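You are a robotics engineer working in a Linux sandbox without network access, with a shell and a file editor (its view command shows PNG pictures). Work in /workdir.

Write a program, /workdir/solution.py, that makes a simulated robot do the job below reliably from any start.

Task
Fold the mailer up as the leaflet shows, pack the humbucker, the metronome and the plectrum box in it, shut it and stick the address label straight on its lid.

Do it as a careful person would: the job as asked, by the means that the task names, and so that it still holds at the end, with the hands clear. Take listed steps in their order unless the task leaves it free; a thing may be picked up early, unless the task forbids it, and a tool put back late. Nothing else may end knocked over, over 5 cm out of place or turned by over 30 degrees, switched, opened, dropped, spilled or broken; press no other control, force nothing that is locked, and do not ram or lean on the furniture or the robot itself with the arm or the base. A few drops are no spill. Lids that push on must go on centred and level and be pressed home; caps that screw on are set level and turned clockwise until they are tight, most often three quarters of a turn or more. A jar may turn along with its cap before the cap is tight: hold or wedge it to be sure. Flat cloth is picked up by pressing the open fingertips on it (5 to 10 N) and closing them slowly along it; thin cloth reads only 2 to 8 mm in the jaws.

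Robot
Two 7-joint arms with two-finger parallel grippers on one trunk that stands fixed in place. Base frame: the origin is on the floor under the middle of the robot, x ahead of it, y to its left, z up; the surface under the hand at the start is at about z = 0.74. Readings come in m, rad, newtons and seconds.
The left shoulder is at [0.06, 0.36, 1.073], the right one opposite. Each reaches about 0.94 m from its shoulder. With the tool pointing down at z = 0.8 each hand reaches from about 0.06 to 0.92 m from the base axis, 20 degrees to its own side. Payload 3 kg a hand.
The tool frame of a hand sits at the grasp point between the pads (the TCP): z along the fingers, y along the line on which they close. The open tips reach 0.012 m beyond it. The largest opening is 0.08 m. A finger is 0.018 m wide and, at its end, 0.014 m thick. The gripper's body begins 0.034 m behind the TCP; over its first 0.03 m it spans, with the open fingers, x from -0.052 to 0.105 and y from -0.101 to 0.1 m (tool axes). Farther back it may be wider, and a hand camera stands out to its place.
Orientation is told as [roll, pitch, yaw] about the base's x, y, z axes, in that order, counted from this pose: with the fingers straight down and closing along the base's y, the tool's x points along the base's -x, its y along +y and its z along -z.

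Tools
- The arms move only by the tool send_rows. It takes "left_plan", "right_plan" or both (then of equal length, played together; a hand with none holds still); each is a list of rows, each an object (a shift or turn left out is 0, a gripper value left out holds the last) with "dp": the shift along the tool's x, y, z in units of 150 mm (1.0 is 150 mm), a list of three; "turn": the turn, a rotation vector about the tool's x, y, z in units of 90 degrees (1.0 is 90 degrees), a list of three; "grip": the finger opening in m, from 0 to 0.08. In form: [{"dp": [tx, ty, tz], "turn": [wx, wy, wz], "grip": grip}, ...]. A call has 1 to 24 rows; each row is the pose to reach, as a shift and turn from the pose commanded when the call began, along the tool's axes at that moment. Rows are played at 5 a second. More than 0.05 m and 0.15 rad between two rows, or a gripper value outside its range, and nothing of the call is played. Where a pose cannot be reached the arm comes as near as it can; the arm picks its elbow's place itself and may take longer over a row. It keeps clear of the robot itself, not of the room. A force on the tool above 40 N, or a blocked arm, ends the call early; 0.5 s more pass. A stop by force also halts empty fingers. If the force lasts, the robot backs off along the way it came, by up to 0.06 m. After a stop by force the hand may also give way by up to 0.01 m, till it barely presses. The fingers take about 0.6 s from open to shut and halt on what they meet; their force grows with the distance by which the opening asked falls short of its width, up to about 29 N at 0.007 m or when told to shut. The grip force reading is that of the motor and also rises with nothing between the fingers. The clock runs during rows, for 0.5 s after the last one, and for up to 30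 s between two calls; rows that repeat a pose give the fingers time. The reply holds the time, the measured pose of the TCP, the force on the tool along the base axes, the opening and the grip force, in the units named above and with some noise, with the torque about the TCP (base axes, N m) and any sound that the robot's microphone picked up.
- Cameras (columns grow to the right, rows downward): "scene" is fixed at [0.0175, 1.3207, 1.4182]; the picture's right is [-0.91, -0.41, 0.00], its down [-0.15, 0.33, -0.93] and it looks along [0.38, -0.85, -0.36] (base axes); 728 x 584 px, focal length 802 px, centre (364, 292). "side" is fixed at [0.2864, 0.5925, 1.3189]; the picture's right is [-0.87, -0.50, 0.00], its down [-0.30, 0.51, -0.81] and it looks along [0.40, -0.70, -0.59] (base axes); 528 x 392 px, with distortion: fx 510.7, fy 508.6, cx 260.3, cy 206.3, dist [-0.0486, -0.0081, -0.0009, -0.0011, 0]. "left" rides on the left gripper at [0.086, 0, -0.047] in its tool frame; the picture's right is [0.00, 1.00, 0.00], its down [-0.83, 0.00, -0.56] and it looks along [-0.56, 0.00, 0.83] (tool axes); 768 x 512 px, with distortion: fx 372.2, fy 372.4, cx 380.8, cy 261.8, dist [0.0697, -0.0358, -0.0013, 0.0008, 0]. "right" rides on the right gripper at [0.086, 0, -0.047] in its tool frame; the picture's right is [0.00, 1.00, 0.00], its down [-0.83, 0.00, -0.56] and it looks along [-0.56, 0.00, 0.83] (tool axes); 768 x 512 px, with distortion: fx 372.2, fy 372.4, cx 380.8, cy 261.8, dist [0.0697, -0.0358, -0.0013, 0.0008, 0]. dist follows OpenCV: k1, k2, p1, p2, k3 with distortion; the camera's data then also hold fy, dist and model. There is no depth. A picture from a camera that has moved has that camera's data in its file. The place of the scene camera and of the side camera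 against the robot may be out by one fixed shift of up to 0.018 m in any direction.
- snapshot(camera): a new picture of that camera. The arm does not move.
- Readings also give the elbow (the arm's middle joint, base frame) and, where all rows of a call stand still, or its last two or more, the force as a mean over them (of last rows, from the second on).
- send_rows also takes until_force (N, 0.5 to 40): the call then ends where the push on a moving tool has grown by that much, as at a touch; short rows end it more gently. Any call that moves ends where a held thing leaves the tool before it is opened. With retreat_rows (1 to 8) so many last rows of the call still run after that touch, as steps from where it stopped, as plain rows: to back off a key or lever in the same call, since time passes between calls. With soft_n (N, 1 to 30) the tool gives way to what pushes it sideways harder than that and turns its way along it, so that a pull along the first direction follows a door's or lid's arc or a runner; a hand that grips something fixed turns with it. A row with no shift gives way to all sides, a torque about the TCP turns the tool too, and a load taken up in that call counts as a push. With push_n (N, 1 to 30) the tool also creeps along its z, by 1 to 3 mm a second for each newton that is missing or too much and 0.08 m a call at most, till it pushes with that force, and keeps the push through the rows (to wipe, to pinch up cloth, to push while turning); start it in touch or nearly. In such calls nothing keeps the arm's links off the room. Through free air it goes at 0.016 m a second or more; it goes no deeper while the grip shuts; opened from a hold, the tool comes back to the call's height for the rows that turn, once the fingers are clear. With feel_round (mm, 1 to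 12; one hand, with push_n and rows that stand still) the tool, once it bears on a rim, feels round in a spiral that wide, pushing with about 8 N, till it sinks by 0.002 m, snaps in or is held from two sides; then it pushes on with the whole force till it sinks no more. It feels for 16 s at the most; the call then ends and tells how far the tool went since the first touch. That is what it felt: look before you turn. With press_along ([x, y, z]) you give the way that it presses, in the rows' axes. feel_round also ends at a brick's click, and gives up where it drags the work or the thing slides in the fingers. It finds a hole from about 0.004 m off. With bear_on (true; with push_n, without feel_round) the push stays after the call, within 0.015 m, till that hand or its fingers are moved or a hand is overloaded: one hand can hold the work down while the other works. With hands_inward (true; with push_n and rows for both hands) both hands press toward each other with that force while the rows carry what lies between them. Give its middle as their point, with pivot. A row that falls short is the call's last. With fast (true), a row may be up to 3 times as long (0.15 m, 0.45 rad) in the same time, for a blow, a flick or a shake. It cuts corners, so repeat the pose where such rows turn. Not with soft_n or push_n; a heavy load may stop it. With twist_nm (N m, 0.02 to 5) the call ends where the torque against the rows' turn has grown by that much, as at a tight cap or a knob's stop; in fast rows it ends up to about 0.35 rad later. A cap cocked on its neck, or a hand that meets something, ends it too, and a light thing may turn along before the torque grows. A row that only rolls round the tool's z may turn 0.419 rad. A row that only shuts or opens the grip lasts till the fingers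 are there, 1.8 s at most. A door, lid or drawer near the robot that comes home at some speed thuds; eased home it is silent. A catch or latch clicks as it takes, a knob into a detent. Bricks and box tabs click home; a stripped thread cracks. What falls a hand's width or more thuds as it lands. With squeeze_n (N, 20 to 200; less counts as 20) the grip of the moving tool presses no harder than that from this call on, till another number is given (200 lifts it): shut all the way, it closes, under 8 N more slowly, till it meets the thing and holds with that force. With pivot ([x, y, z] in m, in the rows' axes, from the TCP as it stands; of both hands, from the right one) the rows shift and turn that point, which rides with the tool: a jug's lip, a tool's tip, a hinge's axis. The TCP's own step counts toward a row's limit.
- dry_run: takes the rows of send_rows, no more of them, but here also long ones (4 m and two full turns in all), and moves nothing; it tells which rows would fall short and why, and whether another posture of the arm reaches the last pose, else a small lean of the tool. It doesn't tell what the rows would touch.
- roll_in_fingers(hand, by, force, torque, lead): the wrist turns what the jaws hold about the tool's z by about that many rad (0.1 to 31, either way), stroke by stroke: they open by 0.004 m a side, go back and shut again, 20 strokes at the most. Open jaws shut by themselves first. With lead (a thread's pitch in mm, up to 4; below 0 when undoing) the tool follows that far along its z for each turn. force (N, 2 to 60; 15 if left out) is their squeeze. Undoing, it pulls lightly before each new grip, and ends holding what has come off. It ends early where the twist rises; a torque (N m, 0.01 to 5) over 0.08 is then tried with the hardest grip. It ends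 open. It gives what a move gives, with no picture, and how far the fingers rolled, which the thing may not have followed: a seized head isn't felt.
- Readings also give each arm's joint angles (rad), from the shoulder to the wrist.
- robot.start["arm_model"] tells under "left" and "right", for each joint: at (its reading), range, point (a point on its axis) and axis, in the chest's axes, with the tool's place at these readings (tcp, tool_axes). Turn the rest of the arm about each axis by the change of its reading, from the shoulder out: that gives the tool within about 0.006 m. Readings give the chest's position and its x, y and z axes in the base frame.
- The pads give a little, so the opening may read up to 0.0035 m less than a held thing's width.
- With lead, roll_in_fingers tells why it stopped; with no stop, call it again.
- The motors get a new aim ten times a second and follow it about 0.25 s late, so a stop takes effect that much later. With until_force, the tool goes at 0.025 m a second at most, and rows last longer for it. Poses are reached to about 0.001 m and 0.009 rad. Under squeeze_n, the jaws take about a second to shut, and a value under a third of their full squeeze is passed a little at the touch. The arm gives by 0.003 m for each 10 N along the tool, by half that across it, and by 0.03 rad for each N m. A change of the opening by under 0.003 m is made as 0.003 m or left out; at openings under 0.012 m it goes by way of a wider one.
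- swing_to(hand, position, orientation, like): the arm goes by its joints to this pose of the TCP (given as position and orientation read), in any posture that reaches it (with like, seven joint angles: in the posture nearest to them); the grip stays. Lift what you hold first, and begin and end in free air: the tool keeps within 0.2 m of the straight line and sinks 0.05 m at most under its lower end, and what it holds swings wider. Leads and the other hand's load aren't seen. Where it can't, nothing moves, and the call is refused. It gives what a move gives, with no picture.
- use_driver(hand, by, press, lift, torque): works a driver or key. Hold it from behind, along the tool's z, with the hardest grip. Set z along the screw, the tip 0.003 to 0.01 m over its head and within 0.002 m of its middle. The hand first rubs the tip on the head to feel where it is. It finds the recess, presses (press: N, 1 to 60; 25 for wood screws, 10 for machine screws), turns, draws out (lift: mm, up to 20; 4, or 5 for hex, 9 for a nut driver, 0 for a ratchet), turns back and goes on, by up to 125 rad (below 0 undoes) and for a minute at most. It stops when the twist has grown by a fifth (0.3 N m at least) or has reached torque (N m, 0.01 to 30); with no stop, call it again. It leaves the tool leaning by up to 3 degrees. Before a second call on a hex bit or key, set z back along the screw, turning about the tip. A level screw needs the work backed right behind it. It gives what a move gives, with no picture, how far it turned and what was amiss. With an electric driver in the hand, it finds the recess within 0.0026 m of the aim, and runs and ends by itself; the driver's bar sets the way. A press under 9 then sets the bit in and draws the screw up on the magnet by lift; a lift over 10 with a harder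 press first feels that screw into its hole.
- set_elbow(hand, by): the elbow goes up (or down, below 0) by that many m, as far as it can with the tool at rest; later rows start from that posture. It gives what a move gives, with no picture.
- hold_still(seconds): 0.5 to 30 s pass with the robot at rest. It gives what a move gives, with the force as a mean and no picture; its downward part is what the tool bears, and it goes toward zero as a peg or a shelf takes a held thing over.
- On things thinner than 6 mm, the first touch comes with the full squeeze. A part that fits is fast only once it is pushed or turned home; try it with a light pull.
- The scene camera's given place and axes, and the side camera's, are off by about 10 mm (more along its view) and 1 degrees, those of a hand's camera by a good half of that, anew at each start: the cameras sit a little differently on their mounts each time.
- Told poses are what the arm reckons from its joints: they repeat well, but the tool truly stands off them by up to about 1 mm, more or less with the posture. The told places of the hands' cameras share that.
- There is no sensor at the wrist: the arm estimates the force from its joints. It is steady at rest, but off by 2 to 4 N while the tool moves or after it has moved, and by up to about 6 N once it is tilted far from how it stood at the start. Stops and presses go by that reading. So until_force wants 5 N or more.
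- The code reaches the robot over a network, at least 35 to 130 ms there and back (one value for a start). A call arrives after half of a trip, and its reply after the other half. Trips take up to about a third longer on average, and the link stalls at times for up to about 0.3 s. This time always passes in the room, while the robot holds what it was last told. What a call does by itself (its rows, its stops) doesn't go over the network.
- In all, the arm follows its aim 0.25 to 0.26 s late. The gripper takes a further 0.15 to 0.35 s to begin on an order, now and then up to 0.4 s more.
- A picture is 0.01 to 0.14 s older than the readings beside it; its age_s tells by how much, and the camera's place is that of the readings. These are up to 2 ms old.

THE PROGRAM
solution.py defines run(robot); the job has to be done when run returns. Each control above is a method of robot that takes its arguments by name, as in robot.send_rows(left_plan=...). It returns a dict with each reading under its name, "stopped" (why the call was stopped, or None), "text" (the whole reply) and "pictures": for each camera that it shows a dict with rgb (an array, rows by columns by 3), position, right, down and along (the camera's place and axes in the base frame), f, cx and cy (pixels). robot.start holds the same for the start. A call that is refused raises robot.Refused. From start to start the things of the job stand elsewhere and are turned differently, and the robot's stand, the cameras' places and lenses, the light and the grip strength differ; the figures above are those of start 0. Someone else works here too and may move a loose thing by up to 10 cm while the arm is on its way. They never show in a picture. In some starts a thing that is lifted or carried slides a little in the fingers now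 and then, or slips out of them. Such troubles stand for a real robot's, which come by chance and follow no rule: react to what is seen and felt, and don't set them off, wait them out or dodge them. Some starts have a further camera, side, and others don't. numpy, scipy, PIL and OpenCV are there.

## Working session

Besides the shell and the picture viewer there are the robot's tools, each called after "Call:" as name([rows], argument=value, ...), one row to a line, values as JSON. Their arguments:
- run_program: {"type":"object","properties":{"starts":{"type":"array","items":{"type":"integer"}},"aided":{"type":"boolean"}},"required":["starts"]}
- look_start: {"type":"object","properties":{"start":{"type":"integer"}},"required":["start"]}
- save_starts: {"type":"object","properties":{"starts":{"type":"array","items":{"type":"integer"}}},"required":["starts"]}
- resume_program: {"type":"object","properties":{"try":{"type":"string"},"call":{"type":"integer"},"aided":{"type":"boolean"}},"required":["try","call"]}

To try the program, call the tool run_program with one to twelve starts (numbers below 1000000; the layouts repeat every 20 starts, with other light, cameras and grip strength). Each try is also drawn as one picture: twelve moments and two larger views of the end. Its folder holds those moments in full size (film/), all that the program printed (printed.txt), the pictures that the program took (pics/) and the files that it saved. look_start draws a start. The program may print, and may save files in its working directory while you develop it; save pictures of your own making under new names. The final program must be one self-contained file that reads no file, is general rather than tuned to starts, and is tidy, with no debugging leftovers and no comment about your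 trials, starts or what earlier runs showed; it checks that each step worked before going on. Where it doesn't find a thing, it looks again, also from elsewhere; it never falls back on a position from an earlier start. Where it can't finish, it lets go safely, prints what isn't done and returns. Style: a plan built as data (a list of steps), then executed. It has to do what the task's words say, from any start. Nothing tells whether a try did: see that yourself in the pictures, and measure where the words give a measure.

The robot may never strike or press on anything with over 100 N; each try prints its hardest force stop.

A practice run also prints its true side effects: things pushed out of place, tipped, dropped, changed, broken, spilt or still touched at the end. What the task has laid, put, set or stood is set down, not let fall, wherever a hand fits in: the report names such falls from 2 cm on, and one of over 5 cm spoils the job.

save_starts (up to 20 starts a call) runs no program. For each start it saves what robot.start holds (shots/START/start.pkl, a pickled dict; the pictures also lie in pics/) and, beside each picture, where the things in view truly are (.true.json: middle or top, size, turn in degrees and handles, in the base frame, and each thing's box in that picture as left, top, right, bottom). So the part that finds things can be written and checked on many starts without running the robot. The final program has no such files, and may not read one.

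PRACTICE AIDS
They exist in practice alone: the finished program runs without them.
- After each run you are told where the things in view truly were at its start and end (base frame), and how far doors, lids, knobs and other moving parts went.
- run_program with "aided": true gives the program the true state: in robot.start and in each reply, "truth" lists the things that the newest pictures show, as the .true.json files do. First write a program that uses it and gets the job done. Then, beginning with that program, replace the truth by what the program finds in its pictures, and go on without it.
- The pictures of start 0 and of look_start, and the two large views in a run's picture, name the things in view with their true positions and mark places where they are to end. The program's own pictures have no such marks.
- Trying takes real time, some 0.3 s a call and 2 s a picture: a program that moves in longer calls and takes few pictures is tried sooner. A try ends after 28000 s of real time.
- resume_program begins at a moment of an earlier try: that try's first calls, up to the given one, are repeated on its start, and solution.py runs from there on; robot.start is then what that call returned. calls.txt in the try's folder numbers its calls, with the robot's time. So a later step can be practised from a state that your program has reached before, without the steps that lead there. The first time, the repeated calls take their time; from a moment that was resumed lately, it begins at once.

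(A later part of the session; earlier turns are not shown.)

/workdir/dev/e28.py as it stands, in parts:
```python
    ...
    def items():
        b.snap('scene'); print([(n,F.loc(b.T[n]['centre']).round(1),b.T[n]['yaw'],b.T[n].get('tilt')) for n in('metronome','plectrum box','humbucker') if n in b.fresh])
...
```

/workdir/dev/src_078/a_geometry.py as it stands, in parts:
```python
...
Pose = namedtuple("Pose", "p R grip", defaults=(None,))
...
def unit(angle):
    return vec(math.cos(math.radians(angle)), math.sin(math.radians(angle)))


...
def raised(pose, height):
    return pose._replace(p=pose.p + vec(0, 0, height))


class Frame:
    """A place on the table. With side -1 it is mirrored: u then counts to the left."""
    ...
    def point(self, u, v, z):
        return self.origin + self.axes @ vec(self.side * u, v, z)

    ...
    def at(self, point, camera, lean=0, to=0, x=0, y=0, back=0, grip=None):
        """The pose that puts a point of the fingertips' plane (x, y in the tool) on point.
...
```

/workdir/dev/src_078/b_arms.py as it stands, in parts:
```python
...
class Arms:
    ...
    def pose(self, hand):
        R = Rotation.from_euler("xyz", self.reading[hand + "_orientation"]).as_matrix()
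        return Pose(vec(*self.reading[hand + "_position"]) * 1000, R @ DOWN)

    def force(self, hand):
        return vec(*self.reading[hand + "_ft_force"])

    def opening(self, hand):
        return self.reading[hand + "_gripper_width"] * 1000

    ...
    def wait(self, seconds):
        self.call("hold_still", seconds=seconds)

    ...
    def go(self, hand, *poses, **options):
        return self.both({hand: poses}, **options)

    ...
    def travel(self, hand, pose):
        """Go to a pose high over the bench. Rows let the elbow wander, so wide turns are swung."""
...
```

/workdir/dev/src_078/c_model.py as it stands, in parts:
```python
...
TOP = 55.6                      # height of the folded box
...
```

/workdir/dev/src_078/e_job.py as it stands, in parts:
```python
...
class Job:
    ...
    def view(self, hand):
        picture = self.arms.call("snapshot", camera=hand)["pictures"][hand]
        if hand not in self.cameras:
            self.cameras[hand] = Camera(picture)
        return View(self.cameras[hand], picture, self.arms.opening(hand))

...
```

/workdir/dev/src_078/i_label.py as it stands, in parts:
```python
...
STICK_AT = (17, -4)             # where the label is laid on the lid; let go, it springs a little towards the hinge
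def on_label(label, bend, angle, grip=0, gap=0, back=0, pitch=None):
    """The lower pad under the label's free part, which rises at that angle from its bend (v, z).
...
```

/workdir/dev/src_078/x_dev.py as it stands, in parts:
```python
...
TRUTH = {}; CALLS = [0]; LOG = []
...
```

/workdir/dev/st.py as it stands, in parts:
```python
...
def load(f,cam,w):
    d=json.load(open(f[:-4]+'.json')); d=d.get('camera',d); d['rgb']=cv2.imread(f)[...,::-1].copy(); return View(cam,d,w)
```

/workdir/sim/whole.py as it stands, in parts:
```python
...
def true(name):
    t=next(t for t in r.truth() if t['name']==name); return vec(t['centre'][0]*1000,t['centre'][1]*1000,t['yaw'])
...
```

```bash
cd /workdir && sed -n 1,140p src/g_fold.py; ./tr.sh 078_start101 549 640 | cut -c1-230 | head -100
```

```text
# ---------------------------------------------------------------- front and back walls
# Card springs back to about 0.6 of its fold, so each crease is folded well past square and held there.

def bear(arms, hand, above, force, height, drag=(0, 0, 0)):
    """Keep pressing the mailer down; above gives the hand's pose at a height over its touch."""
    low = above(-5)._replace(p=above(-5).p + drag)
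    arms.go(hand, above(height), above(4))
    arms.go(hand, above(0), low, step=3)
    arms.go(hand, low, low, low, push_n=force, bear_on=True, press_along=(-low.R[2]).tolist())


def unbear(arms, hand, above, height):
    arms.go(hand, above(20))
    arms.wait(0.5)
    arms.sync(hand)
    arms.go(hand, above(height))


def in_box(box, u, v, z, grip=None):
    return box.at((u, v, z), -90, grip=grip)


def on_floor(box):
    return lambda z: box.at((-52, -4, CARD + z), -90, 22, 90, x=-9, grip=78)


def beside_lid(box, point):
    return box.at(point, -80, 55, 10, y=-40, grip=80)


def under_lid(box, angle, u=64):
    """One finger under the lid while lid and back wall stand at that angle."""
    return beside_lid(box, (u, *((51.5, HINGE) + 170 * unit(angle) + 13 * unit(angle - 90))))


def keep_at_edge(job):
    """Lay the blank out anew if it has strayed."""
    x, y, yaw = job.place - job.sites["front"]
    if abs(x) > 14 or abs(y) > 40 or abs(wrap(yaw)) > 8:
        lay_out_blank(job)


def raise_back_wall(job):
    """Tip the blank over the table's edge, get a finger under the lid, and lift it."""
    keep_at_edge(job)
    arms, box = job.arms, job.box()
    arm_length = 96 - (box.point(-50, 0, 0)[0] - job.edge)

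    def lever(z):
        return box.at((-50, -96, CARD + z), -90, x=-9, grip=30)

    arms.both({"left": [lever(60), lever(4)], "right": [beside_lid(box, (140, 140, 170)), beside_lid(box, (108, 218, 130))]})
    arms.go("left", lever(-arm_length * math.tan(math.radians(15)) - 1.5), step=2)
    arms.go("right", beside_lid(box, (108, 218, 34)), beside_lid(box, (62, 218, 34)), under_lid(box, 17))
    arms.go("left", lever(0), lever(3), lever(50))
    bear(arms, "left", on_floor(box), 28, 55, (-2, 0, 0))
    arms.go("right", *[under_lid(box, a) for a in (28, 37, 46, 54, 63, 72, 50, 35, 22)],
            under_lid(box, 22, 104), beside_lid(box, (150, 180, 170)))
    unbear(arms, "left", on_floor(box), 120)
    job.angles["back wall"] = 25


def behind_front_wall(box, angle, gap=0):
    """The fingertip that pushes the front wall to that angle: first under its edge, then on its face."""
    along_wall, normal = unit(angle), unit(angle - 90)
    out, z = HINGE * normal + (53 * along_wall + 14 * unit(242) if angle < 62 else 39 * along_wall)
    return at_front(box, (30, -51.5 - out - gap, HINGE + z))


def at_front(box, point):
    return box.at(point, 90, 28, -90, x=9, y=-47, grip=80)


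def fold_front_wall(job):
    keep_at_edge(job)
    arms, box = job.arms, job.box()
    way_in = [at_front(box, point) for point in ((160, -90, 130), (105, -84, 66), (35, -118, 25))]
    way_in[0].p[0] = max(way_in[0].p[0], 380)
    bear(arms, "left", on_floor(box), 28, 120)
    arms.swing("right", way_in[0], "lean back")
    arms.go("right", *way_in[1:], behind_front_wall(box, -4, 14),
            *[behind_front_wall(box, a) for a in np.linspace(-4, 143, 16)])
    arms.wait(10)
    arms.go("right", *[behind_front_wall(box, a) for a in (124, 105, 87, 68)], behind_front_wall(box, 68, 25), *way_in[::-1])
    arms.swing("right", station(box))
    unbear(arms, "left", on_floor(box), 120)
    job.angles.update({"front wall": 80, "floor": job.angles["back wall"]})     # the lid's weight rocks it back


def fold_back_wall(job):
    arms, box = job.arms, job.box()
    start = np.clip(job.angles["back wall"] - 14, 17, 76)

    def on_side_wall(z):
        return box.at((-201, 0, CARD + z), 180, 10, 180, x=9, grip=68)

    arms.swing("left", on_side_wall(130), "lean out")
    bear(arms, "left", on_side_wall, 30, 70)
    arms.go("right", beside_lid(box, (130, 180, 170)), under_lid(box, start, 104),
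            *[under_lid(box, a) for a in np.linspace(start, 152, 16)])
    arms.wait(25)
    arms.go("right", *[under_lid(box, a) for a in np.linspace(143, 78, 8)], under_lid(box, 78, 104),
            beside_lid(box, (170, 130, 220)))
    unbear(arms, "left", on_side_wall, 140)
    job.angles.update({"back wall": 82, "lid": 9})
    job.angles.pop("floor", 0)


def within_reach(job):
    return job.place[0] > 345


def push_away(job):
    """Push the mailer by its front wall, if it is too near the trunk for a hand to pinch that wall."""
    if not within_reach(job):
        here, there = (Frame(x, job.place[1], -90) for x in (job.place[0], 400))
        job.arms.travel("left", in_box(here, 0, -90, 190, 80))
        job.arms.go("left", in_box(here, 0, -90, 20))
        job.arms.go("left", in_box(there, 0, -68, 20), step=12)
        job.arms.go("left", in_box(there, 0, -90, 20), in_box(there, 0, -90, 190))
        job.place = vec(there.x, there.y, there.yaw)
        job.look()


# ---------------------------------------------------------------- ears and side walls

def on_front_wall(end, wall=90, grip=None, back=0, down=0, ahead=0):
    """The other hand pinching the front wall, which stands at that angle."""
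    pose = end.at((-63, -51.5 - ahead, 32.4 - down), 180, 22, 180, grip=grip, back=back)
    return swivel(pose, end.point(0, -51.5, HINGE), end.axes[:, 0], 90 - wall)


def above_front_wall(end, grip):
    """The way down to the front wall, in front of the lid's reach."""
    way = [on_front_wall(end, 90, grip, back, ahead=ahead) for back, ahead in ((90, 32), (38, 10), (12, 8))]
    return [raised(way[0], 60), *way]


def take_front_wall(arms, end):
    """Pinch the front wall, which stands it upright."""
550 swing_to stick_label/peel_label/sight_label/swing t=932.5 L p[524.2 260.9 981.2] F[-0.4 0.5 2.9] w79.8 R p[693. -250.6 930. ] F[-2. 1.1 -0.1] w80.0 
551 hold_still stick_label/peel_label/sight_label/swing/wait t=933.6 L p[524.2 260.8 981.3] F[-0.4 0.4 2.8] w79.8 R p[692.9 -250.6 930. ] F[-2. 1. -0.2] w80.0 
552 stick_label/peel_label/sight_label/swing t=934.5 L p[524.2 260.8 981.3] F[-0.5 0.3 2.8] w79.8 R p[692.9 -250.6 930. ] F[-1.9 0.9 -0.2] w80.0 
553 stick_label/peel_label/sight_label t=935.2 L p[524.2 260.8 981.3] F[-0.4 0.4 2.6] w79.8 R p[692.9 -250.6 930. ] F[-1.9 1. -0.2] w80.0 
554 hold_still stick_label/peel_label/sight_label/wait t=936.4 L p[524.2 260.8 981.3] F[-0.4 0.4 2.7] w79.8 R p[692.9 -250.6 930. ] F[-1.9 0.9 -0.2] w80.0 
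556 stick_label/peel_label t=938.6 L p[524.1 260.9 981.4] F[1.6 1.2 1.5] w79.8 R p[661.8 -299.7 821. ] F[-1.2 1.2 0. ] w80.0 
557 stick_label/peel_label t=941.4 L p[524.3 260.8 981.3] F[1.7 1.3 1.4] w79.8 R p[678.5 -305.8 847. ] F[-2.4 2. -2. ] w80.0 
558 stick_label/peel_label t=945.4 L p[524.1 260.9 981.4] F[1.1 0.9 1.5] w79.8 R p[648.5 -292.6 838.7] F[-2.3 2. 6. ] w0.2 
559 stick_label/peel_label t=948.8 L p[524.2 260.8 981.3] F[1. 0.6 1.4] w79.8 R p[645.4 -302.1 848.3] F[-3.2 1.2 -1.5] w0.2 
560 stick_label/peel_label t=951.6 L p[524.2 260.8 981.3] F[1.2 1. 2.7] w79.8 R p[671.8 -303. 886.7] F[-1. 0.3 -3.3] w0.2 
561 stick_label/peel_label t=953.6 L p[524.3 260.8 981.3] F[0.4 0.2 1.3] w79.8 R p[658.4 -239.5 930.4] F[-1.2 0.5 -0.6] w0.2 
562 stick_label/lay_label/travel t=955.4 L p[529.6 441.7 1031. ] F[0. -0.5 0.7] w79.8 R p[658.4 -239.4 930.5] F[-1.6 -0.1 -0.6] w0.2 
563 stick_label/lay_label t=958.6 L p[529.5 442.1 1031. ] F[-0.5 0.4 2.4] w79.8 R p[521.6 75. 935.5] F[-0.7 1.3 -1. ] w0.2 
564 stick_label/lay_label t=964.0 L p[529.6 441.7 1031.1] F[-0.5 -1. 2.7] w79.8 R p[506. 75.3 827.5] F[-1.2 -0.7 1. ] w0.2 
565 stick_label/lay_label t=965.2 L p[529.5 441.7 1031.1] F[-0.9 0.1 2.4] w79.8 R p[509.8 75.1 817.2] F[-0.4 1.1 0.2] w0.2 
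566 hold_still stick_label/lay_label/label_in_hand/label_in_hand/wait t=966.3 L p[529.6 441.8 1031. ] F[-0.8 0. 2.4] w79.8 R p[510.1 75. 817.4] F[-0.2 0.5 0.4] w0.2 
568 stick_label/lay_label t=968.2 L p[529.7 441.7 1031. ] F[-0.7 0.5 2.3] w79.8 R p[520. 74.6 817.5] F[-1.9 0.4 -0.7] w19.5 
569 stick_label/lay_label t=970.8 L p[529.5 441.8 1031.1] F[-0.6 0.8 1.7] w79.8 R p[525.2 74.8 815.6] F[-1.4 0.1 2.8] w19.3 
570 stick_label/lay_label t=973.2 L p[529.7 441.8 1031. ] F[-0.3 1. 1.2] w79.8 R p[508.8 75.2 820. ] F[1.8 1.7 1.5] w56.5 
571 stick_label/lay_label t=974.9 L p[529.7 441.8 1031. ] F[-0.4 0.9 1.2] w79.8 R p[508.1 75.2 838.7] F[-0.5 0.6 -1.4] w56.5 
572 stick_label/lay_label t=976.3 L p[529.8 441.8 1030.9] F[-0.3 0.9 0.9] w79.8 R p[507.9 74.5 948.7] F[-0.4 0.8 -1.3] w56.5 
573 swing_to find_label_on_lid/find_label_on_lid/views_from/travel/swing t=979.5 L p[529.6 441.8 1031.1] F[-1.2 0.2 1.1] w79.8 R p[542.6 43.8 961.8] F[-0.7 0.5 -0.3] w56.5 
574 hold_still _label_on_lid/find_label_on_lid/views_from/travel/swing/wait t=980.6 L p[529.6 441.8 1031. ] F[-1.1 0.1 1.4] w79.8 R p[542.6 43.7 961.8] F[-0.8 0.5 -0.2] w56.5 
575 find_label_on_lid/find_label_on_lid/views_from/travel/swing t=981.9 L p[529.6 441.7 1031. ] F[-0.9 0.4 1.3] w79.8 R p[542.6 43.7 961.8] F[-0.8 0.5 -0.3] w80.0 
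576 hold_still find_label_on_lid/find_label_on_lid/views_from/wait t=983.0 L p[529.6 441.8 1031. ] F[-1.1 0.5 1.3] w79.8 R p[542.6 43.7 961.8] F[-0.7 0.5 -0.3] w80.0 
578 swing_to stick_label/peel_label/sight_label/swing t=985.8 L p[529.7 441.6 1031.1] F[-1.5 -0.8 0.8] w79.8 R p[696.1 -252.4 930.2] F[-0.6 0.6 -1.6] w80.0 
579 hold_still stick_label/peel_label/sight_label/swing/wait t=986.9 L p[529.7 441.7 1031. ] F[-1.3 -0.6 0.7] w79.8 R p[696.1 -251.9 930.3] F[-0.6 0.6 -1.6] w80.0 
580 stick_label/peel_label/sight_label/swing t=987.7 L p[529.7 441.7 1031. ] F[-1.4 -0.6 0.9] w79.8 R p[696.1 -251.9 930.3] F[-0.6 0.7 -1.6] w80.0 
581 stick_label/peel_label/sight_label t=988.5 L p[529.7 441.7 1031. ] F[-1.3 -0.7 0.9] w79.8 R p[696.1 -251.9 930.3] F[-0.6 0.6 -1.6] w80.0 
582 hold_still stick_label/peel_label/sight_label/wait t=989.6 L p[529.7 441.7 1031. ] F[-1.3 -0.5 0.5] w79.8 R p[696.1 -251.9 930.3] F[-0.6 0.7 -1.6] w80.0 
584 stick_label/peel_label/sight_label t=991.2 L p[529.8 441.7 1031. ] F[-1. -0.9 -0.1] w79.8 R p[696. -252.3 1029.1] F[-0.7 -0.2 -2.4] w80.0 
585 hold_still stick_label/peel_label/sight_label/wait t=992.3 L p[529.7 441.7 1031. ] F[-1.1 -0.8 0.1] w79.8 R p[695.9 -252.4 1029.3] F[-0.7 -0.5 -1.2] w80.0 
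587 back_off t=993.3 L p[529.8 441.8 1034.1] F[-0.8 -0.9 0.9] w79.8 R p[696. -252.3 1029.4] F[-0.7 -0.2 -1.2] w80.0 
588 back_off t=995.1 L p[529.5 442. 1100.8] F[-0.3 1.4 -0.8] w79.8 R p[696. -252.2 1029.3] F[-0.6 0.2 -1.7] w80.0 
589 back_off t=995.9 L p[529.6 442. 1100.7] F[-0.3 1.3 -0.8] w79.8 R p[695.9 -252.3 1032.9] F[-0.5 0.5 -1.2] w80.0 
590 back_off t=997.7 L p[529.5 441.9 1100.8] F[-0.2 1. -0.8] w79.8 R p[705.8 -224.2 1091.3] F[-1. 0.9 -1.3] w80.0 
591 swing_to back_off/swing t=1001.2 L p[479.5 240.2 1042.3] F[0.6 1.2 1.6] w79.8 R p[705.9 -223.9 1091.3] F[-0.3 0.4 -1.8] w80.0 
592 hold_still back_off/swing/wait t=1002.3 L p[479.6 240.5 1042.1] F[0.8 1.5 0.5] w79.8 R p[705.9 -223.9 1091.2] F[-0.4 0.4 -1.8] w80.0 
593 back_off/swing t=1003.1 L p[480.3 239.4 1042.2] F[0.4 1. 0.8] w79.8 R p[705.9 -223.9 1091.2] F[-0.4 0.3 -1.7] w80.0 
594 swing_to back_off/swing t=1006.1 L p[480.3 239.7 1041.9] F[1.1 1.4 -0.3] w79.8 R p[480.5 -240.1 1041.9] F[0.8 -0.3 0.3] w80.0 
595 hold_still back_off/swing/wait t=1007.1 L p[480.3 239.8 1042. ] F[1. 1.3 -0.1] w79.8 R p[480.3 -239.9 1041.9] F[0.8 -0.5 0.1] w80.0 
596 back_off/swing t=1008.0 L p[480.3 239.8 1042. ] F[1.1 1.3 0. ] w79.8 R p[480.3 -239.9 1041.9] F[0.7 -0.5 0.1] w80.0 
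597 swing_to back_off/swing t=1008.8 L p[480.3 239.8 1042. ] F[0.9 1.2 -0.1] w79.8 R p[480.3 -239.9 1041.9] F[0.7 -0.4 0.1] w80.0 
598 hold_still back_off/swing/wait t=1009.9 L p[480.3 239.8 1042. ] F[1. 1.4 0.1] w79.8 R p[480.3 -239.9 1041.9] F[0.8 -0.5 0.2] w80.0 
599 back_off/swing t=1010.7 L p[479.5 241.1 1041.7] F[-0.5 0.5 0.9] w79.8 R p[480. -239.7 1042.1] F[0.3 0.1 0.4] w80.0 
600 find_label_on_lid/find_label_on_lid/views_from/travel t=1012.9 L p[479.7 240.7 1041.9] F[-0.4 0.1 0.9] w79.8 R p[542. 43.5 961.2] F[-0.5 1.1 0. ] w80.0 
601 hold_still find_label_on_lid/find_label_on_lid/views_from/wait t=1014.0 L p[479.8 240.5 1041.7] F[-0.8 -0.6 1. ] w79.8 R p[542. 43.4 961.3] F[-0.4 1.2 -0.5] w80.0 
603 swing_to stick_label/peel_label/sight_label/swing t=1017.0 L p[479.8 240.6 1041.7] F[-0.7 -0.4 1.5] w79.8 R p[695.9 -251.6 929.8] F[0.3 1.6 -0.8] w80.0 
604 hold_still stick_label/peel_label/sight_label/swing/wait t=1018.1 L p[479.7 240.7 1041.6] F[-0.6 -0.3 1.6] w79.8 R p[695.8 -251.7 929.9] F[0.5 1.5 -0.4] w80.0 
605 stick_label/peel_label/sight_label/swing t=1018.9 L p[479.7 240.7 1041.6] F[-0.6 -0.1 1.4] w79.8 R p[695.8 -251.7 929.8] F[0.6 1.6 -0.5] w80.0 
606 stick_label/peel_label/sight_label t=1019.7 L p[479.7 240.7 1041.6] F[-0.7 -0.4 1.5] w79.8 R p[695.8 -251.7 929.8] F[0.4 1.5 -0.5] w80.0 
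607 hold_still stick_label/peel_label/sight_label/wait t=1020.8 L p[479.7 240.7 1041.6] F[-0.7 -0.3 1.4] w79.8 R p[695.8 -251.7 929.8] F[0.6 1.5 -0.4] w80.0 
609 stick_label/peel_label/sight_label t=1022.4 L p[479.9 240.6 1041.6] F[-0.8 -0.1 1. ] w79.8 R p[696. -252.3 1029.7] F[-0.8 0.6 -1.6] w80.0 
610 hold_still stick_label/peel_label/sight_label/wait t=1023.5 L p[479.8 240.6 1041.6] F[-1. -0.2 0.9] w79.8 R p[696. -252.3 1029.6] F[-0.7 0.2 -0.6] w80.0 
612 back_off t=1024.5 L p[479.9 240.7 1044.9] F[1.2 1.5 1.2] w79.8 R p[696.1 -252.3 1029.7] F[-0.7 0.2 -0.7] w80.0 
613 back_off t=1026.3 L p[479.2 240.9 1111.5] F[0.3 0.1 1.1] w79.8 R p[696. -252.3 1029.7] F[-0.6 0.2 -0.7] w80.0 
614 back_off t=1027.1 L p[479.3 240.8 1111.4] F[0.2 0.1 1. ] w79.8 R p[695.9 -252.4 1033.3] F[0.5 1.2 -1.4] w80.0 
615 back_off t=1028.9 L p[479.3 240.8 1111.4] F[-0.3 0.9 0.9] w79.8 R p[705.6 -224.3 1092. ] F[0.2 0.5 0.2] w80.0 
616 swing_to back_off/swing t=1030.0 L p[479.7 240.4 1041.4] F[0.5 0.9 1.6] w79.8 R p[705.5 -224.4 1092. ] F[-0.1 0.6 0. ] w80.0 
617 hold_still back_off/swing/wait t=1031.1 L p[479.7 240.4 1041.6] F[0.6 0.9 1.6] w79.8 R p[705.6 -224.4 1091.9] F[-0.1 0.5 -0.1] w80.0 
618 back_off/swing t=1031.9 L p[480. 239.5 1042.5] F[0.6 1.3 1.6] w79.8 R p[705.5 -224.3 1092. ] F[-0.1 0.5 -0.1] w80.0 
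619 swing_to back_off/swing t=1034.9 L p[480. 239.9 1042.2] F[-0.6 0. 1.7] w79.8 R p[479.8 -239.4 1041.9] F[-0.1 0.8 -0.3] w80.0 
620 hold_still back_off/swing/wait t=1036.0 L p[480. 239.9 1042.3] F[-0.5 -0.3 1.7] w79.8 R p[480. -239.4 1041.8] F[0. 0.8 -0.2] w80.0 
621 back_off/swing t=1036.8 L p[480. 239.9 1042.3] F[-0.4 -0.1 1.6] w79.8 R p[480.1 -240.4 1041.7] F[-0.9 0.9 -0.3] w80.0 
622 swing_to back_off/swing t=1037.6 L p[480. 239.9 1042.3] F[-0.3 0.1 1.8] w79.8 R p[480.1 -240.4 1041.7] F[-0.9 0.9 -0.3] w80.0 
623 hold_still back_off/swing/wait t=1038.7 L p[480. 239.9 1042.3] F[-0.2 0. 1.9] w79.8 R p[480.1 -240.4 1041.7] F[-0.9 0.8 -0.3] w80.0 
624 back_off/swing t=1039.5 L p[480. 239.8 1041.2] F[0.5 0.3 1.5] w79.8 R p[480.1 -240.4 1041.7] F[-0.9 0.8 -0.3] w80.0 
625 find_label_on_lid/find_label_on_lid/views_from/travel t=1041.5 L p[480.1 240.3 1041.7] F[-0.4 1.3 0.7] w79.8 R p[543.6 43.2 961.1] F[0. 0.3 -0.2] w80.0 
626 hold_still find_label_on_lid/find_label_on_lid/views_from/wait t=1042.6 L p[480.1 240.4 1041.6] F[-0.2 1.5 0.5] w79.8 R p[543.5 42.5 961.3] F[-1. -0.3 -1.9] w80.0 
628 back_off t=1043.6 L p[480.1 240.4 1044.2] F[0.8 1.9 0.5] w79.8 R p[543.5 42.7 961.2] F[-1.1 -0.3 -1.9] w80.0 
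629 back_off t=1045.4 L p[479.9 240.2 1111.2] F[0.7 -0.9 0.8] w79.8 R p[543.4 42.7 961.2] F[-1.1 -0.8 -1.6] w80.0 
630 back_off t=1046.2 L p[480. 240.1 1111.1] F[0.7 -0.7 0.6] w79.8 R p[543.3 42.8 964.3] F[-1.7 -1.1 -1.4] w80.0 
631 back_off t=1048.0 L p[479.9 240.1 1111.1] F[0.7 -0.8 0.7] w79.8 R p[543.3 43.1 1031.6] F[-0.9 0.3 -0.4] w80.0 
632 swing_to back_off/swing t=1049.1 L p[480.2 240. 1041.9] F[-0.5 0.8 1.1] w79.8 R p[543.3 43.1 1031.4] F[-0.7 -0.1 -0.6] w80.0 
633 hold_still back_off/swing/wait t=1050.2 L p[480.1 240. 1042.1] F[-0.6 0.7 1. ] w79.8 R p[543.3 43. 1031.5] F[-0.8 0. -0.6] w80.0 
634 back_off/swing t=1051.0 L p[480.1 240. 1042.1] F[-0.4 0.8 1.2] w79.8 R p[543.3 43. 1031.4] F[-0.8 0. -0.5] w80.0 
635 swing_to back_off/swing t=1052.9 L p[480.1 239.8 1042. ] F[-0.3 0.4 0.9] w79.8 R p[479.6 -239.6 1041.5] F[0.2 1.3 0. ] w80.0 
636 hold_still back_off/swing/wait t=1054.0 L p[480.1 240.2 1042.1] F[-0.3 0.4 0.9] w79.8 R p[479.6 -239.9 1042.3] F[0.5 0.8 -0.6] w80.0 
637 back_off/swing t=1054.8 L p[480.1 240.1 1042. ] F[-0.3 -0.1 0.7] w79.8 R p[480.7 -239.6 1040.9] F[1.3 1.1 0.5] w80.0 
638 swing_to back_off/swing t=1055.6 L p[480.1 240.1 1042.1] F[-0.3 -0.1 1. ] w79.8 R p[480.6 -239.7 1041. ] F[1.3 1.1 0.5] w80.0 
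639 hold_still back_off/swing/wait t=1056.7 L p[480.1 240.1 1042.1] F[-0.5 -0.1 0.9] w79.8 R p[480.6 -239.7 1041. ] F[1.3 1. 0.5] w80.0 
640 back_off/swing t=1057.5 L p[480.1 240.1 1042.1] F[-0.3 0.2 0.8] w79.8 R p[480.6 -239.7 1041. ] F[1.2 1.1 0.6] w80.0 
```

```bash
cd /workdir && ls runs | tail -12; tail -15 runs/078_start102/printed.txt | cut -c1-400; ls runs/078_start102; grep -il "label" notes* dev/*.py 2>/dev/null; python -c "
import json,glob
f=sorted(glob.glob('shots/1/pics/*.true.json'))[0]
for t in json.load(open(f)):
    if 'label' in t['name'] or 'feeder' in t['name']: print(t)
"; ls runs/078_start101/pics | tail -30
```

```text
077_start101
077_start102
077_start113
077_start117
078_start101
078_start102
078_start105
078_start111
078_start116
078_start117
078_start132
078_start138
   [564] shut_lid: stopped in row 1 (right hand): the held thing left the tool; the commanded pose is now the measured one
   mailer [511.6  61.  -91.4] err [ 0.6 -0.  -0.4] l91/91 tf90/88 rlw90/96 llw90/94 bw91/91 fw94/89 lfe90/89 lbe90/89 low90/90 lwt90/95 liw90/84 rfe90/89 rbe90/89 row90/90 rwt90/88 riw90/91 | 
== 17 lay the label on the lid (call 584, t 1009)
   label in hand [506.1  44.1 -91.3] meant [507.1  44.1 -91.4]
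   true label {'centre': [0.506, 0.045, 0.803], 'yaw': -91.0, 'tilt': 2, 'foot_top_z': [0.793, 0.814]}
   label on lid [504.9  45.5 -91.8] {'centre': [0.505, 0.045, 0.794], 'yaw': -92.0, 'tilt': 3, 'foot_top_z': [0.792, 0.795]}
   mailer [511.6  61.  -91.4] err [ 1.6 -1.   0.6] l91/91 tf90/88 rlw90/96 llw90/94 bw91/91 fw94/89 lfe90/89 lbe90/89 low90/90 lwt90/95 liw90/84 rfe90/89 rbe90/89 row90/90 rwt90/88 riw90/91 | 
   humb [513.2 102.3  -0.6] true [514. 103.  -2.] metr [532.5  32.9  -0.6] true [530.  33. -92.] plec [488.5  33.   -0.6] true [488.  34. -92.] addr [ 676.7 -324.2  -82. ] true [505.  45. -92.]
== 18 press the label on straight (call 612, t 1061)
   label on lid [504.9  45.5 -91.8] {'centre': [0.505, 0.045, 0.794], 'yaw': -92.0, 'tilt': 3, 'foot_top_z': [0.792, 0.795]}
   label on lid [505.4  45.7 -91.8] {'centre': [0.506, 0.045, 0.794], 'yaw': -92.0, 'tilt': 3, 'foot_top_z': [0.792, 0.795]}
   mailer [511.6  61.  -91.4] err [ 1.6 -1.   0.6] l91/92 tf90/88 rlw90/96 llw90/94 bw91/91 fw94/89 lfe90/89 lbe90/89 low90/90 lwt90/95 liw90/84 rfe90/89 rbe90/89 row90/90 rwt90/88 riw90/91 | 
   humb [513.2 102.3  -0.6] true [515. 103.  -2.] metr [532.5  32.9  -0.6] true [531.  34. -92.] plec [488.5  33.   -0.6] true [489.  35. -92.] addr [ 676.7 -324.2  -82. ] true [506.  45. -92.]
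The mailer is packed, shut and labelled.
                                                                                                                                                                                                                                                                                                                                                                                                                
calls.txt
film
film.png
pics
printed.txt
solution.py
state0.pkl
state1.pkl
state10.pkl
state11.pkl
state12.pkl
state13.pkl
state14.pkl
state15.pkl
state16.pkl
state17.pkl
state18.pkl
state2.pkl
state3.pkl
state4.pkl
state5.pkl
state6.pkl
state7.pkl
state8.pkl
state9.pkl
trace.txt
dev/e34.py
dev/e35.py
dev/e36.py
dev/e37.py
dev/lay.py
536_left.json
536_left.png
537_right.json
537_right.png
562_left.json
562_left.png
563_right.json
563_right.png
602_left.json
602_left.png
603_right.json
603_right.png
610_right.json
610_right.png
622_right.json
622_right.png
633_right.json
633_right.png
639_right.json
639_right.png
642_right.json
642_right.png
658_right.json
658_right.png
664_right.json
664_right.png
667_right.json
667_right.png
684_right.json
684_right.pngTraceback (most recent call last):
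  File "<string>", line 5, in <module>
    if 'label' in t['name'] or 'feeder' in t['name']: print(t)
                  ~^^^^^^^^
TypeError: string indices must be integers, not 'str'
```

```bash
cd /workdir && for r in runs/07*; do echo $r; grep -h "label in hand\|label on lid\|true label" $r/printed.txt | cut -c1-200; done 2>/dev/null | head -120
```

```text
runs/070_start29
runs/071_start29
runs/072_start29
runs/073_start29
runs/074_start21
runs/074_start27
runs/074_start29
runs/074_start36
runs/074_start38
runs/074_start43
runs/074_start50
runs/074_start71
   label in hand [512.6  42.4 -90.1] meant [511.8  42.9 -90. ]
   true label {'centre': [0.513, 0.043, 0.803], 'yaw': -90.0, 'tilt': 3, 'foot_top_z': [0.792, 0.814]}
   label on lid [514.1  44.7 -90.7] {'centre': [0.515, 0.044, 0.794], 'yaw': -91.0, 'tilt': 3, 'foot_top_z': [0.792, 0.796]}
   label on lid [514.1  44.7 -90.6] {'centre': [0.515, 0.044, 0.794], 'yaw': -91.0, 'tilt': 3, 'foot_top_z': [0.792, 0.796]}
   label on lid [514.4  44.9 -90.6] {'centre': [0.515, 0.045, 0.794], 'yaw': -91.0, 'tilt': 3, 'foot_top_z': [0.792, 0.796]}
runs/075_start100
   label in hand [534.5  42.1 -89.6] meant [532.   42.6 -89.8]
   true label {'centre': [0.534, 0.044, 0.804], 'yaw': -89.0, 'tilt': 3, 'foot_top_z': [0.793, 0.816]}
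   label on lid [533.7  44.3 -90.5] {'centre': [0.535, 0.045, 0.794], 'yaw': -91.0, 'tilt': 3, 'foot_top_z': [0.792, 0.796]}
   label on lid [533.7  44.3 -90.5] {'centre': [0.535, 0.045, 0.794], 'yaw': -91.0, 'tilt': 3, 'foot_top_z': [0.792, 0.796]}
   label on lid [534.8  45.  -90.3] {'centre': [0.536, 0.046, 0.794], 'yaw': -90.0, 'tilt': 3, 'foot_top_z': [0.792, 0.796]}
runs/075_start104
   label in hand [509.5  44.1 -91.6] meant [510.2  44.6 -91.4]
   true label {'centre': [0.511, 0.045, 0.803], 'yaw': -91.0, 'tilt': 2, 'foot_top_z': [0.793, 0.814]}
   label on lid [513.1  45.6 -91.1] {'centre': [0.514, 0.046, 0.794], 'yaw': -91.0, 'tilt': 3, 'foot_top_z': [0.792, 0.796]}
   label on lid [513.1  45.6 -91.1] {'centre': [0.514, 0.046, 0.794], 'yaw': -91.0, 'tilt': 3, 'foot_top_z': [0.792, 0.796]}
   label on lid [513.4  45.8 -91.1] {'centre': [0.514, 0.046, 0.794], 'yaw': -91.0, 'tilt': 3, 'foot_top_z': [0.792, 0.796]}
runs/075_start106
   label in hand [514.1  38.8 -88.3] meant [515.7  41.9 -89.3]
   true label {'centre': [0.515, 0.042, 0.805], 'yaw': -89.0, 'tilt': 3, 'foot_top_z': [0.793, 0.817]}
   label on lid [524.6  44.5 -87.7] {'centre': [0.527, 0.044, 0.794], 'yaw': -88.0, 'tilt': 3, 'foot_top_z': [0.793, 0.796]}
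   label on lid [524.6  44.5 -87.7] {'centre': [0.527, 0.044, 0.794], 'yaw': -88.0, 'tilt': 3, 'foot_top_z': [0.793, 0.796]}
   label on lid [525.2  45.1 -87.6] {'centre': [0.528, 0.045, 0.794], 'yaw': -87.0, 'tilt': 3, 'foot_top_z': [0.793, 0.796]}
runs/075_start107
   label on lid None {'centre': [0.581, -0.386, 0.815], 'yaw': -61.0, 'tilt': 0, 'foot_top_z': [0.815, 0.816]}
   label in hand [502.4  32.9 -94. ] meant [501.3  32.7 -94. ]
   true label {'centre': [0.502, 0.033, 0.804], 'yaw': -94.0, 'tilt': 2, 'foot_top_z': [0.793, 0.814]}
   label on lid [504.1  34.7 -95. ] {'centre': [0.504, 0.035, 0.794], 'yaw': -95.0, 'tilt': 3, 'foot_top_z': [0.792, 0.796]}
   label on lid [504.1  34.7 -95. ] {'centre': [0.504, 0.035, 0.794], 'yaw': -95.0, 'tilt': 3, 'foot_top_z': [0.792, 0.796]}
   label on lid [504.5  34.8 -94.9] {'centre': [0.505, 0.035, 0.794], 'yaw': -95.0, 'tilt': 3, 'foot_top_z': [0.792, 0.796]}
runs/075_start108
   label in hand [516.9  39.2 -90.1] meant [516.8  43.1 -91.7]
   true label {'centre': [0.516, 0.043, 0.807], 'yaw': -91.0, 'tilt': 3, 'foot_top_z': [0.794, 0.819]}
   label on lid [534.5  45.6 -88.8] {'centre': [0.535, 0.045, 0.795], 'yaw': -89.0, 'tilt': 3, 'foot_top_z': [0.793, 0.797]}
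   label on lid [534.4  45.6 -88.8] {'centre': [0.535, 0.045, 0.795], 'yaw': -89.0, 'tilt': 3, 'foot_top_z': [0.793, 0.797]}
   label on lid [535.1  45.7 -88.6] {'centre': [0.536, 0.045, 0.795], 'yaw': -89.0, 'tilt': 3, 'foot_top_z': [0.793, 0.796]}
runs/075_start112
   label in hand [519.9  42.7 -86.6] meant [517.6  43.8 -88.9]
   true label {'centre': [0.518, 0.046, 0.806], 'yaw': -88.0, 'tilt': 6, 'foot_top_z': [0.793, 0.819]}
   label on lid [515.5  45.3 -88. ] {'centre': [0.516, 0.046, 0.794], 'yaw': -88.0, 'tilt': 2, 'foot_top_z': [0.793, 0.796]}
   label on lid [515.5  45.3 -88. ] {'centre': [0.516, 0.046, 0.794], 'yaw': -88.0, 'tilt': 2, 'foot_top_z': [0.793, 0.796]}
   label on lid [516.1  45.6 -88. ] {'centre': [0.517, 0.047, 0.794], 'yaw': -88.0, 'tilt': 3, 'foot_top_z': [0.792, 0.796]}
runs/075_start115
   label in hand [481.4  53.3 -90.7] meant [481.6  53.  -90.7]
   true label {'centre': [0.482, 0.054, 0.803], 'yaw': -90.0, 'tilt': 3, 'foot_top_z': [0.792, 0.814]}
   label on lid [483.7  55.5 -90.7] {'centre': [0.485, 0.055, 0.794], 'yaw': -91.0, 'tilt': 3, 'foot_top_z': [0.792, 0.796]}
   label on lid [483.6  55.5 -90.6] {'centre': [0.485, 0.055, 0.794], 'yaw': -91.0, 'tilt': 3, 'foot_top_z': [0.792, 0.796]}
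   label on lid [483.9  55.6 -90.6] {'centre': [0.485, 0.056, 0.794], 'yaw': -91.0, 'tilt': 3, 'foot_top_z': [0.792, 0.796]}
runs/075_start118
runs/076_start101
runs/076_start102
runs/076_start109
   label in hand [511.5  43.2 -90.6] meant [510.8  41.9 -90.4]
   true label {'centre': [0.512, 0.044, 0.803], 'yaw': -90.0, 'tilt': 3, 'foot_top_z': [0.792, 0.814]}
   label on lid [511.9  45.4 -90.6] {'centre': [0.513, 0.045, 0.794], 'yaw': -90.0, 'tilt': 3, 'foot_top_z': [0.792, 0.795]}
   label on lid [511.9  45.5 -90.5] {'centre': [0.513, 0.045, 0.794], 'yaw': -90.0, 'tilt': 3, 'foot_top_z': [0.792, 0.795]}
   label on lid [511.9  45.4 -90.4] {'centre': [0.513, 0.045, 0.794], 'yaw': -90.0, 'tilt': 3, 'foot_top_z': [0.792, 0.795]}
runs/076_start113
   label in hand [499.   44.5 -92.9] meant [498.7  46.5 -93.5]
   true label {'centre': [0.498, 0.047, 0.805], 'yaw': -93.0, 'tilt': 3, 'foot_top_z': [0.793, 0.816]}
   label on lid [504.1  47.  -96.4] {'centre': [0.506, 0.047, 0.794], 'yaw': -96.0, 'tilt': 3, 'foot_top_z': [0.792, 0.796]}
   label on lid [504.1  47.  -96.4] {'centre': [0.506, 0.047, 0.794], 'yaw': -96.0, 'tilt': 3, 'foot_top_z': [0.792, 0.796]}
   label on lid [504.8  47.4 -96.3] {'centre': [0.506, 0.047, 0.794], 'yaw': -96.0, 'tilt': 3, 'foot_top_z': [0.792, 0.796]}
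runs/076_start114
   label in hand [519.1  43.8 -91. ] meant [518.1  43.9 -90.9]
   true label {'centre': [0.519, 0.046, 0.805], 'yaw': -91.0, 'tilt': 1, 'foot_top_z': [0.795, 0.816]}
   label on lid [520.4  44.8 -91.1] {'centre': [0.521, 0.046, 0.794], 'yaw': -91.0, 'tilt': 3, 'foot_top_z': [0.792, 0.795]}
   label on lid [520.4  44.8 -91.1] {'centre': [0.521, 0.046, 0.794], 'yaw': -91.0, 'tilt': 3, 'foot_top_z': [0.792, 0.795]}
   label on lid [520.4  45.1 -91.1] {'centre': [0.521, 0.046, 0.794], 'yaw': -91.0, 'tilt': 3, 'foot_top_z': [0.792, 0.795]}
runs/076_start117
runs/076_start119
   label in hand [471.7  42.5 -93.4] meant [472.1  43.2 -93.5]
   true label {'centre': [0.472, 0.043, 0.804], 'yaw': -93.0, 'tilt': 2, 'foot_top_z': [0.793, 0.815]}
   label on lid [474.   45.6 -93.8] {'centre': [0.475, 0.045, 0.794], 'yaw': -94.0, 'tilt': 3, 'foot_top_z': [0.792, 0.795]}
   label on lid [474.   45.6 -93.8] {'centre': [0.475, 0.045, 0.794], 'yaw': -94.0, 'tilt': 3, 'foot_top_z': [0.792, 0.795]}
   label on lid [474.3  45.5 -93.6] {'centre': [0.476, 0.045, 0.794], 'yaw': -94.0, 'tilt': 3, 'foot_top_z': [0.792, 0.795]}
runs/076_start138
   label in hand [507.7  46.  -90.9] meant [506.3  45.1 -90.7]
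   true label {'centre': [0.507, 0.047, 0.804], 'yaw': -91.0, 'tilt': 2, 'foot_top_z': [0.793, 0.814]}
   label on lid [507.   46.  -90.4] {'centre': [0.507, 0.047, 0.794], 'yaw': -91.0, 'tilt': 3, 'foot_top_z': [0.792, 0.795]}
   label on lid [507.   46.  -90.4] {'centre': [0.507, 0.047, 0.794], 'yaw': -91.0, 'tilt': 3, 'foot_top_z': [0.792, 0.795]}
   label on lid [507.6  46.3 -90.4] {'centre': [0.508, 0.047, 0.794], 'yaw': -90.0, 'tilt': 3, 'foot_top_z': [0.792, 0.795]}
runs/077_start101
runs/077_start102
runs/077_start113
runs/077_start117
runs/078_start101
   label in hand [520.2  41.5 -91.4] meant [518.4  43.9 -91.2]
   true label {'centre': [0.521, 0.042, 0.806], 'yaw': -91.0, 'tilt': 1, 'foot_top_z': [0.795, 0.818]}
   label on lid None {'centre': [0.535, 0.085, 0.919], 'yaw': 89.0, 'tilt': 89, 'foot_top_z': [0.872, 0.966]}
   label on lid None {'centre': [0.527, 0.081, 0.92], 'yaw': -179.0, 'tilt': 85, 'foot_top_z': [0.877, 0.962]}
   label on lid None {'centre': [0.532, 0.083, 0.919], 'yaw': 175.0, 'tilt': 92, 'foot_top_z': [0.874, 0.964]}
runs/078_start102
   label in hand [506.1  44.1 -91.3] meant [507.1  44.1 -91.4]
   true label {'centre': [0.506, 0.045, 0.803], 'yaw': -91.0, 'tilt': 2, 'foot_top_z': [0.793, 0.814]}
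   label on lid [504.9  45.5 -91.8] {'centre': [0.505, 0.045, 0.794], 'yaw': -92.0, 'tilt': 3, 'foot_top_z': [0.792, 0.795]}
   label on lid [504.9  45.5 -91.8] {'centre': [0.505, 0.045, 0.794], 'yaw': -92.0, 'tilt': 3, 'foot_top_z': [0.792, 0.795]}
   label on lid [505.4  45.7 -91.8] {'centre': [0.506, 0.045, 0.794], 'yaw': -92.0, 'tilt': 3, 'foot_top_z': [0.792, 0.795]}
runs/078_start105
runs/078_start111
   label in hand [492.   45.6 -93.1] meant [492.   46.  -92.6]
   true label {'centre': [0.494, 0.047, 0.805], 'yaw': -92.0, 'tilt': 1, 'foot_top_z': [0.794, 0.815]}
   label on lid [493.8  48.  -93.3] {'centre': [0.497, 0.047, 0.794], 'yaw': -93.0, 'tilt': 3, 'foot_top_z': [0.792, 0.796]}
   label on lid [493.8  47.9 -93.3] {'centre': [0.497, 0.047, 0.794], 'yaw': -93.0, 'tilt': 3, 'foot_top_z': [0.792, 0.796]}
   label on lid [493.7  48.2 -93.2] {'centre': [0.497, 0.047, 0.794], 'yaw': -93.0, 'tilt': 3, 'foot_top_z': [0.792, 0.795]}
runs/078_start116
   label in hand [502.6  41.2 -90.5] meant [503.2  41.9 -91.1]
   true label {'centre': [0.503, 0.044, 0.804], 'yaw': -90.0, 'tilt': 3, 'foot_top_z': [0.793, 0.816]}
```

```bash
cd /workdir && grep -n "label" runs/078_start116/printed.txt | cut -c1-220; grep "lay_label\|peel_label" runs/078_start116/trace.txt | sed 's/ q\[[^]]*\]//g' | cut -c1-200 | head -30; sed -n 555,575p runs/078_start101/calls.txt | cut -c1-150; cat build.sh
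```

```text
43:== 17 lay the label on the lid (call 645, t 1128)
44:   label in hand [502.6  41.2 -90.5] meant [503.2  41.9 -91.1]
45:   true label {'centre': [0.503, 0.044, 0.804], 'yaw': -90.0, 'tilt': 3, 'foot_top_z': [0.793, 0.816]}
46:   label on lid [501.4  42.4 -99.6] {'centre': [0.502, 0.042, 0.794], 'yaw': -99.0, 'tilt': 3, 'foot_top_z': [0.792, 0.796]}
49:== 18 press the label on straight (call 673, t 1179)
50:   label on lid [501.4  42.4 -99.6] {'centre': [0.502, 0.042, 0.794], 'yaw': -99.0, 'tilt': 3, 'foot_top_z': [0.792, 0.796]}
51:   label on lid [501.5  42.6 -99.5] {'centre': [0.502, 0.043, 0.794], 'yaw': -99.0, 'tilt': 3, 'foot_top_z': [0.792, 0.796]}
52:   label on lid [501.7  42.5 -99.5] {'centre': [0.502, 0.043, 0.794], 'yaw': -99.0, 'tilt': 3, 'foot_top_z': [0.792, 0.796]}
53:   label on lid [502.3  42.7 -99.4] {'centre': [0.503, 0.043, 0.794], 'yaw': -99.0, 'tilt': 3, 'foot_top_z': [0.792, 0.796]}
54:   label on lid [502.   42.7 -99.4] {'centre': [0.503, 0.043, 0.794], 'yaw': -99.0, 'tilt': 3, 'foot_top_z': [0.792, 0.796]}
55:   label on lid [502.6  42.9 -99.4] {'centre': [0.503, 0.043, 0.794], 'yaw': -99.0, 'tilt': 3, 'foot_top_z': [0.792, 0.796]}
58:Not done: press the label on straight
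646 swing_to stick_label/peel_label/sight_label/swing t=1130.2 L p[509.6 258.4 982.3] F[-1.1 -0.2  0.4] w79.6 R p[ 500.4 -182.4  930.1] F[-0.6 -2.   1.4] w80.0 
647 hold_still stick_label/peel_label/sight_label/swing/wait t=1131.3 L p[509.7 258.5 982.2] F[-1.  -0.2  0.3] w79.6 R p[ 500.3 -182.2  930.1] F[-0.5 -2.   1.3] w80.0 
648 send_rows stick_label/peel_label/sight_label/swing t=1132.1 L p[509.7 258.5 982.2] F[-1.  -0.1  0.4] w79.6 R p[ 500.1 -182.1  930.1] F[-0.7 -2.   0.6] w80.0 
649 send_rows stick_label/peel_label/sight_label t=1132.9 L p[509.7 258.5 982.2] F[-1.1 -0.1  0.4] w79.6 R p[ 500.2 -182.1  930.1] F[-0.8 -2.1  0.6] w80.0 
650 hold_still stick_label/peel_label/sight_label/wait t=1134.0 L p[509.7 258.5 982.2] F[-1.1 -0.2  0.4] w79.6 R p[ 500.2 -182.2  930.1] F[-0.8 -2.   0.6] w80.0 
651 snapshot stick_label/peel_label/sight_label/view t=1134.0 L p[509.7 258.5 982.2] F[-1.1 -0.2  0.4] w79.6 R p[ 500.2 -182.2  930.1] F[-0.8 -2.   0.6] w80.0 
652 send_rows stick_label/peel_label t=1136.5 L p[509.6 258.5 982.3] F[-1.  -0.3  0.5] w79.6 R p[ 428.4 -243.   821.2] F[-1.8 -2.3  1.3] w80.0 
653 send_rows stick_label/peel_label t=1139.3 L p[509.7 258.5 982.2] F[-0.4  0.2  0.1] w79.6 R p[ 445.8 -242.7  846.9] F[-2.7 -0.7  2.3] w80.0 
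654 send_rows stick_label/peel_label t=1143.4 L p[509.4 258.6 982.4] F[ 0.3  0.3 -0.5] w79.6 R p[ 413.7 -242.7  840.2] F[-5.8 -4.7 17.9] w0.4 
655 send_rows stick_label/peel_label t=1146.8 L p[509.8 258.5 982.2] F[ 0.3  0.1 -0.2] w79.6 R p[ 413.3 -250.6  848.6] F[-1.2 -1.9 -0.2] w0.4 
656 send_rows stick_label/peel_label t=1149.4 L p[509.8 258.5 982.2] F[ 0.6  0.3 -0.4] w79.6 R p[ 438.9 -243.   886.1] F[-1.6 -1.2  0.5] w0.4 
657 send_rows stick_label/peel_label t=1150.9 L p[509.8 258.4 982.2] F[ 0.6 -0.3 -0.4] w79.6 R p[ 500.1 -182.4  929.5] F[-1.8 -1.   1.7] w0.4 
658 send_rows stick_label/lay_label/travel t=1152.5 L p[ 515.3  439.8 1032.2] F[-2.2 -0.7  1.2] w79.6 R p[ 499.9 -182.7  929.7] F[-1.1 -0.3  1.4] w0.4 
659 send_rows stick_label/lay_label t=1155.0 L p[ 515.2  438.9 1032.1] F[-2.4  0.   2.1] w79.6 R p[504.3  73.2 933.9] F[-3.  -1.1  0.9] w0.4 
660 send_rows stick_label/lay_label t=1160.4 L p[ 515.2  439.1 1032. ] F[-1.9  0.1  2.4] w79.6 R p[488.5  73.  825.2] F[-1.9 -1.2  1.4] w0.4 
661 send_rows stick_label/lay_label t=1161.6 L p[ 515.1  439.1 1032.1] F[-1.7  0.4  1.6] w79.6 R p[493.2  73.2 816.8] F[-2.1 -1.1  5. ] w0.4 
662 hold_still stick_label/lay_label/label_in_hand/label_in_hand/wait t=1162.8 L p[ 515.2  439.  1032. ] F[-1.6  0.3  1.6] w79.6 R p[493.1  73.2 816.7] F[-2.1 -0.8  4.8] w0.4 
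663 snapshot stick_label/lay_label/label_in_hand/label_in_hand/view t=1162.8 L p[ 515.2  439.  1032. ] F[-1.6  0.3  1.6] w79.6 R p[493.1  73.2 816.7] F[-2.1 -0.8  4.8] w0.4 
664 send_rows stick_label/lay_label t=1164.8 L p[ 515.2  439.  1032. ] F[-1.6  0.4  1.6] w79.6 R p[503.   72.6 815.7] F[-2.3 -0.1  1.1] w20.3 
665 send_rows stick_label/lay_label t=1167.4 L p[ 515.1  438.9 1032.1] F[-1.7  1.   1.5] w79.6 R p[508.2  73.1 815. ] F[-1.6 -1.4  6.9] w20.3 
666 send_rows stick_label/lay_label t=1169.8 L p[ 515.2  439.  1032. ] F[-1.7  0.9  1.5] w79.6 R p[493.1  73.5 819.7] F[1.4 0.9 5.2] w56.2 
667 send_rows stick_label/lay_label t=1171.5 L p[ 515.2  439.  1032. ] F[-1.7  0.9  1.6] w79.6 R p[490.7  72.8 836.7] F[-1.7  1.5  0.8] w55.8 
668 send_rows stick_label/lay_label t=1172.9 L p[ 515.3  439.  1031.9] F[-1.7  0.9  1.2] w79.6 R p[490.2  73.7 947. ] F[-1.6 -0.4  0.2] w55.8 
555 936.5 s snapshot
556 938.6 s send_rows
557 941.4 s send_rows
558 945.4 s send_rows
559 948.8 s send_rows
560 951.6 s send_rows
561 953.6 s send_rows
562 955.4 s send_rows
563 958.6 s send_rows
564 964.0 s send_rows
565 965.2 s send_rows
566 966.3 s hold_still
567 966.4 s snapshot
568 968.2 s send_rows
569 970.8 s send_rows
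570 973.2 s send_rows
571 974.9 s send_rows
572 976.3 s send_rows
573 979.5 s swing_to
574 980.6 s hold_still
575 981.9 s send_rows
#!/bin/bash
# build.sh [dev files...] : concatenates the sources (and dev files) into solution.py
cd /workdir; cat src/[a-j]_*.py "$@" > solution.py; python3 -c "import ast;ast.parse(open('solution.py').read())"
```

```bash
cd /workdir && cat > src/x_label.py <<'EOF'

# ================= label experiment
CANDIDATES = [("078_start101", 17), ("078_start116", 17)]
LAST = 17
def peel_label(job): pass
def say(job, tag):
    job.view("right"); t = TRUTH.get("address label", {}); m = TRUTH.get("mailer", {})
    print(f"   {tag}: p{job.arms.pose('right').p} F{job.arms.force('right')} w{job.arms.opening('right'):.1f}", {k: v for k, v in t.items() if k in ("centre", "yaw", "tilt", "foot_top_z")}, m.get("centre"), m.get("yaw"))
    if tag == "laid": print(t)
def lay_label(job):
    arms, box = job.arms, job.box()
    spot = Frame(*box.point(*STICK_AT, 0)[:2], box.yaw)
    def laying(slope, pitch, grip=0):
        return on_label(spot, (30, TOP + 1) + 40 * unit(180 - slope), pitch, grip)
    arms.travel("left", job.box(-1).at((380, 0, 280), 0, grip=80))
    arms.go("right", raised(laying(45, 90), 90))
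    way = [raised(laying(45, 45), 25), *[laying(slope, 90 - slope) for slope in range(45, -1, -5)]]
    arms.go("right", *way, step=6)
    arms.wait(0.5); say(job, "laid")
    arms.go("right", *[laying(0, 90, grip) for grip in (4, 8, 12, 16, 20, 20)]); say(job, "opened")
    arms.go("right", *[laying(0, pitch, 20) for pitch in (92, 94, 96, 98, 100, 102, 104, 106, 106)]); say(job, "pitched")
    print(arms.go("right", raised(laying(0, 106, 20), -10), step=2, until_force=10)); say(job, "pressed")
    pressed = raised(arms.aim["right"], -1)._replace(grip=20)
    arms.go("right", pressed, pressed); say(job, "held")
    for grips in ((24, 28, 32), (36, 40, 44), (48, 52, 56)):
        arms.go("right", *[Pose(pressed.p + pressed.R[:, 1] * (grip - 20) / 2, pressed.R, grip) for grip in grips]); say(job, f"open {grips[-1]}")
    arms.go("right", raised(arms.aim["right"], 20), step=4); say(job, "up")
    arms.go("right", raised(arms.aim["right"], 110)); say(job, "away")
EOF
./build.sh src/x_dev.py src/x_label.py
```

```text
(no output)
```

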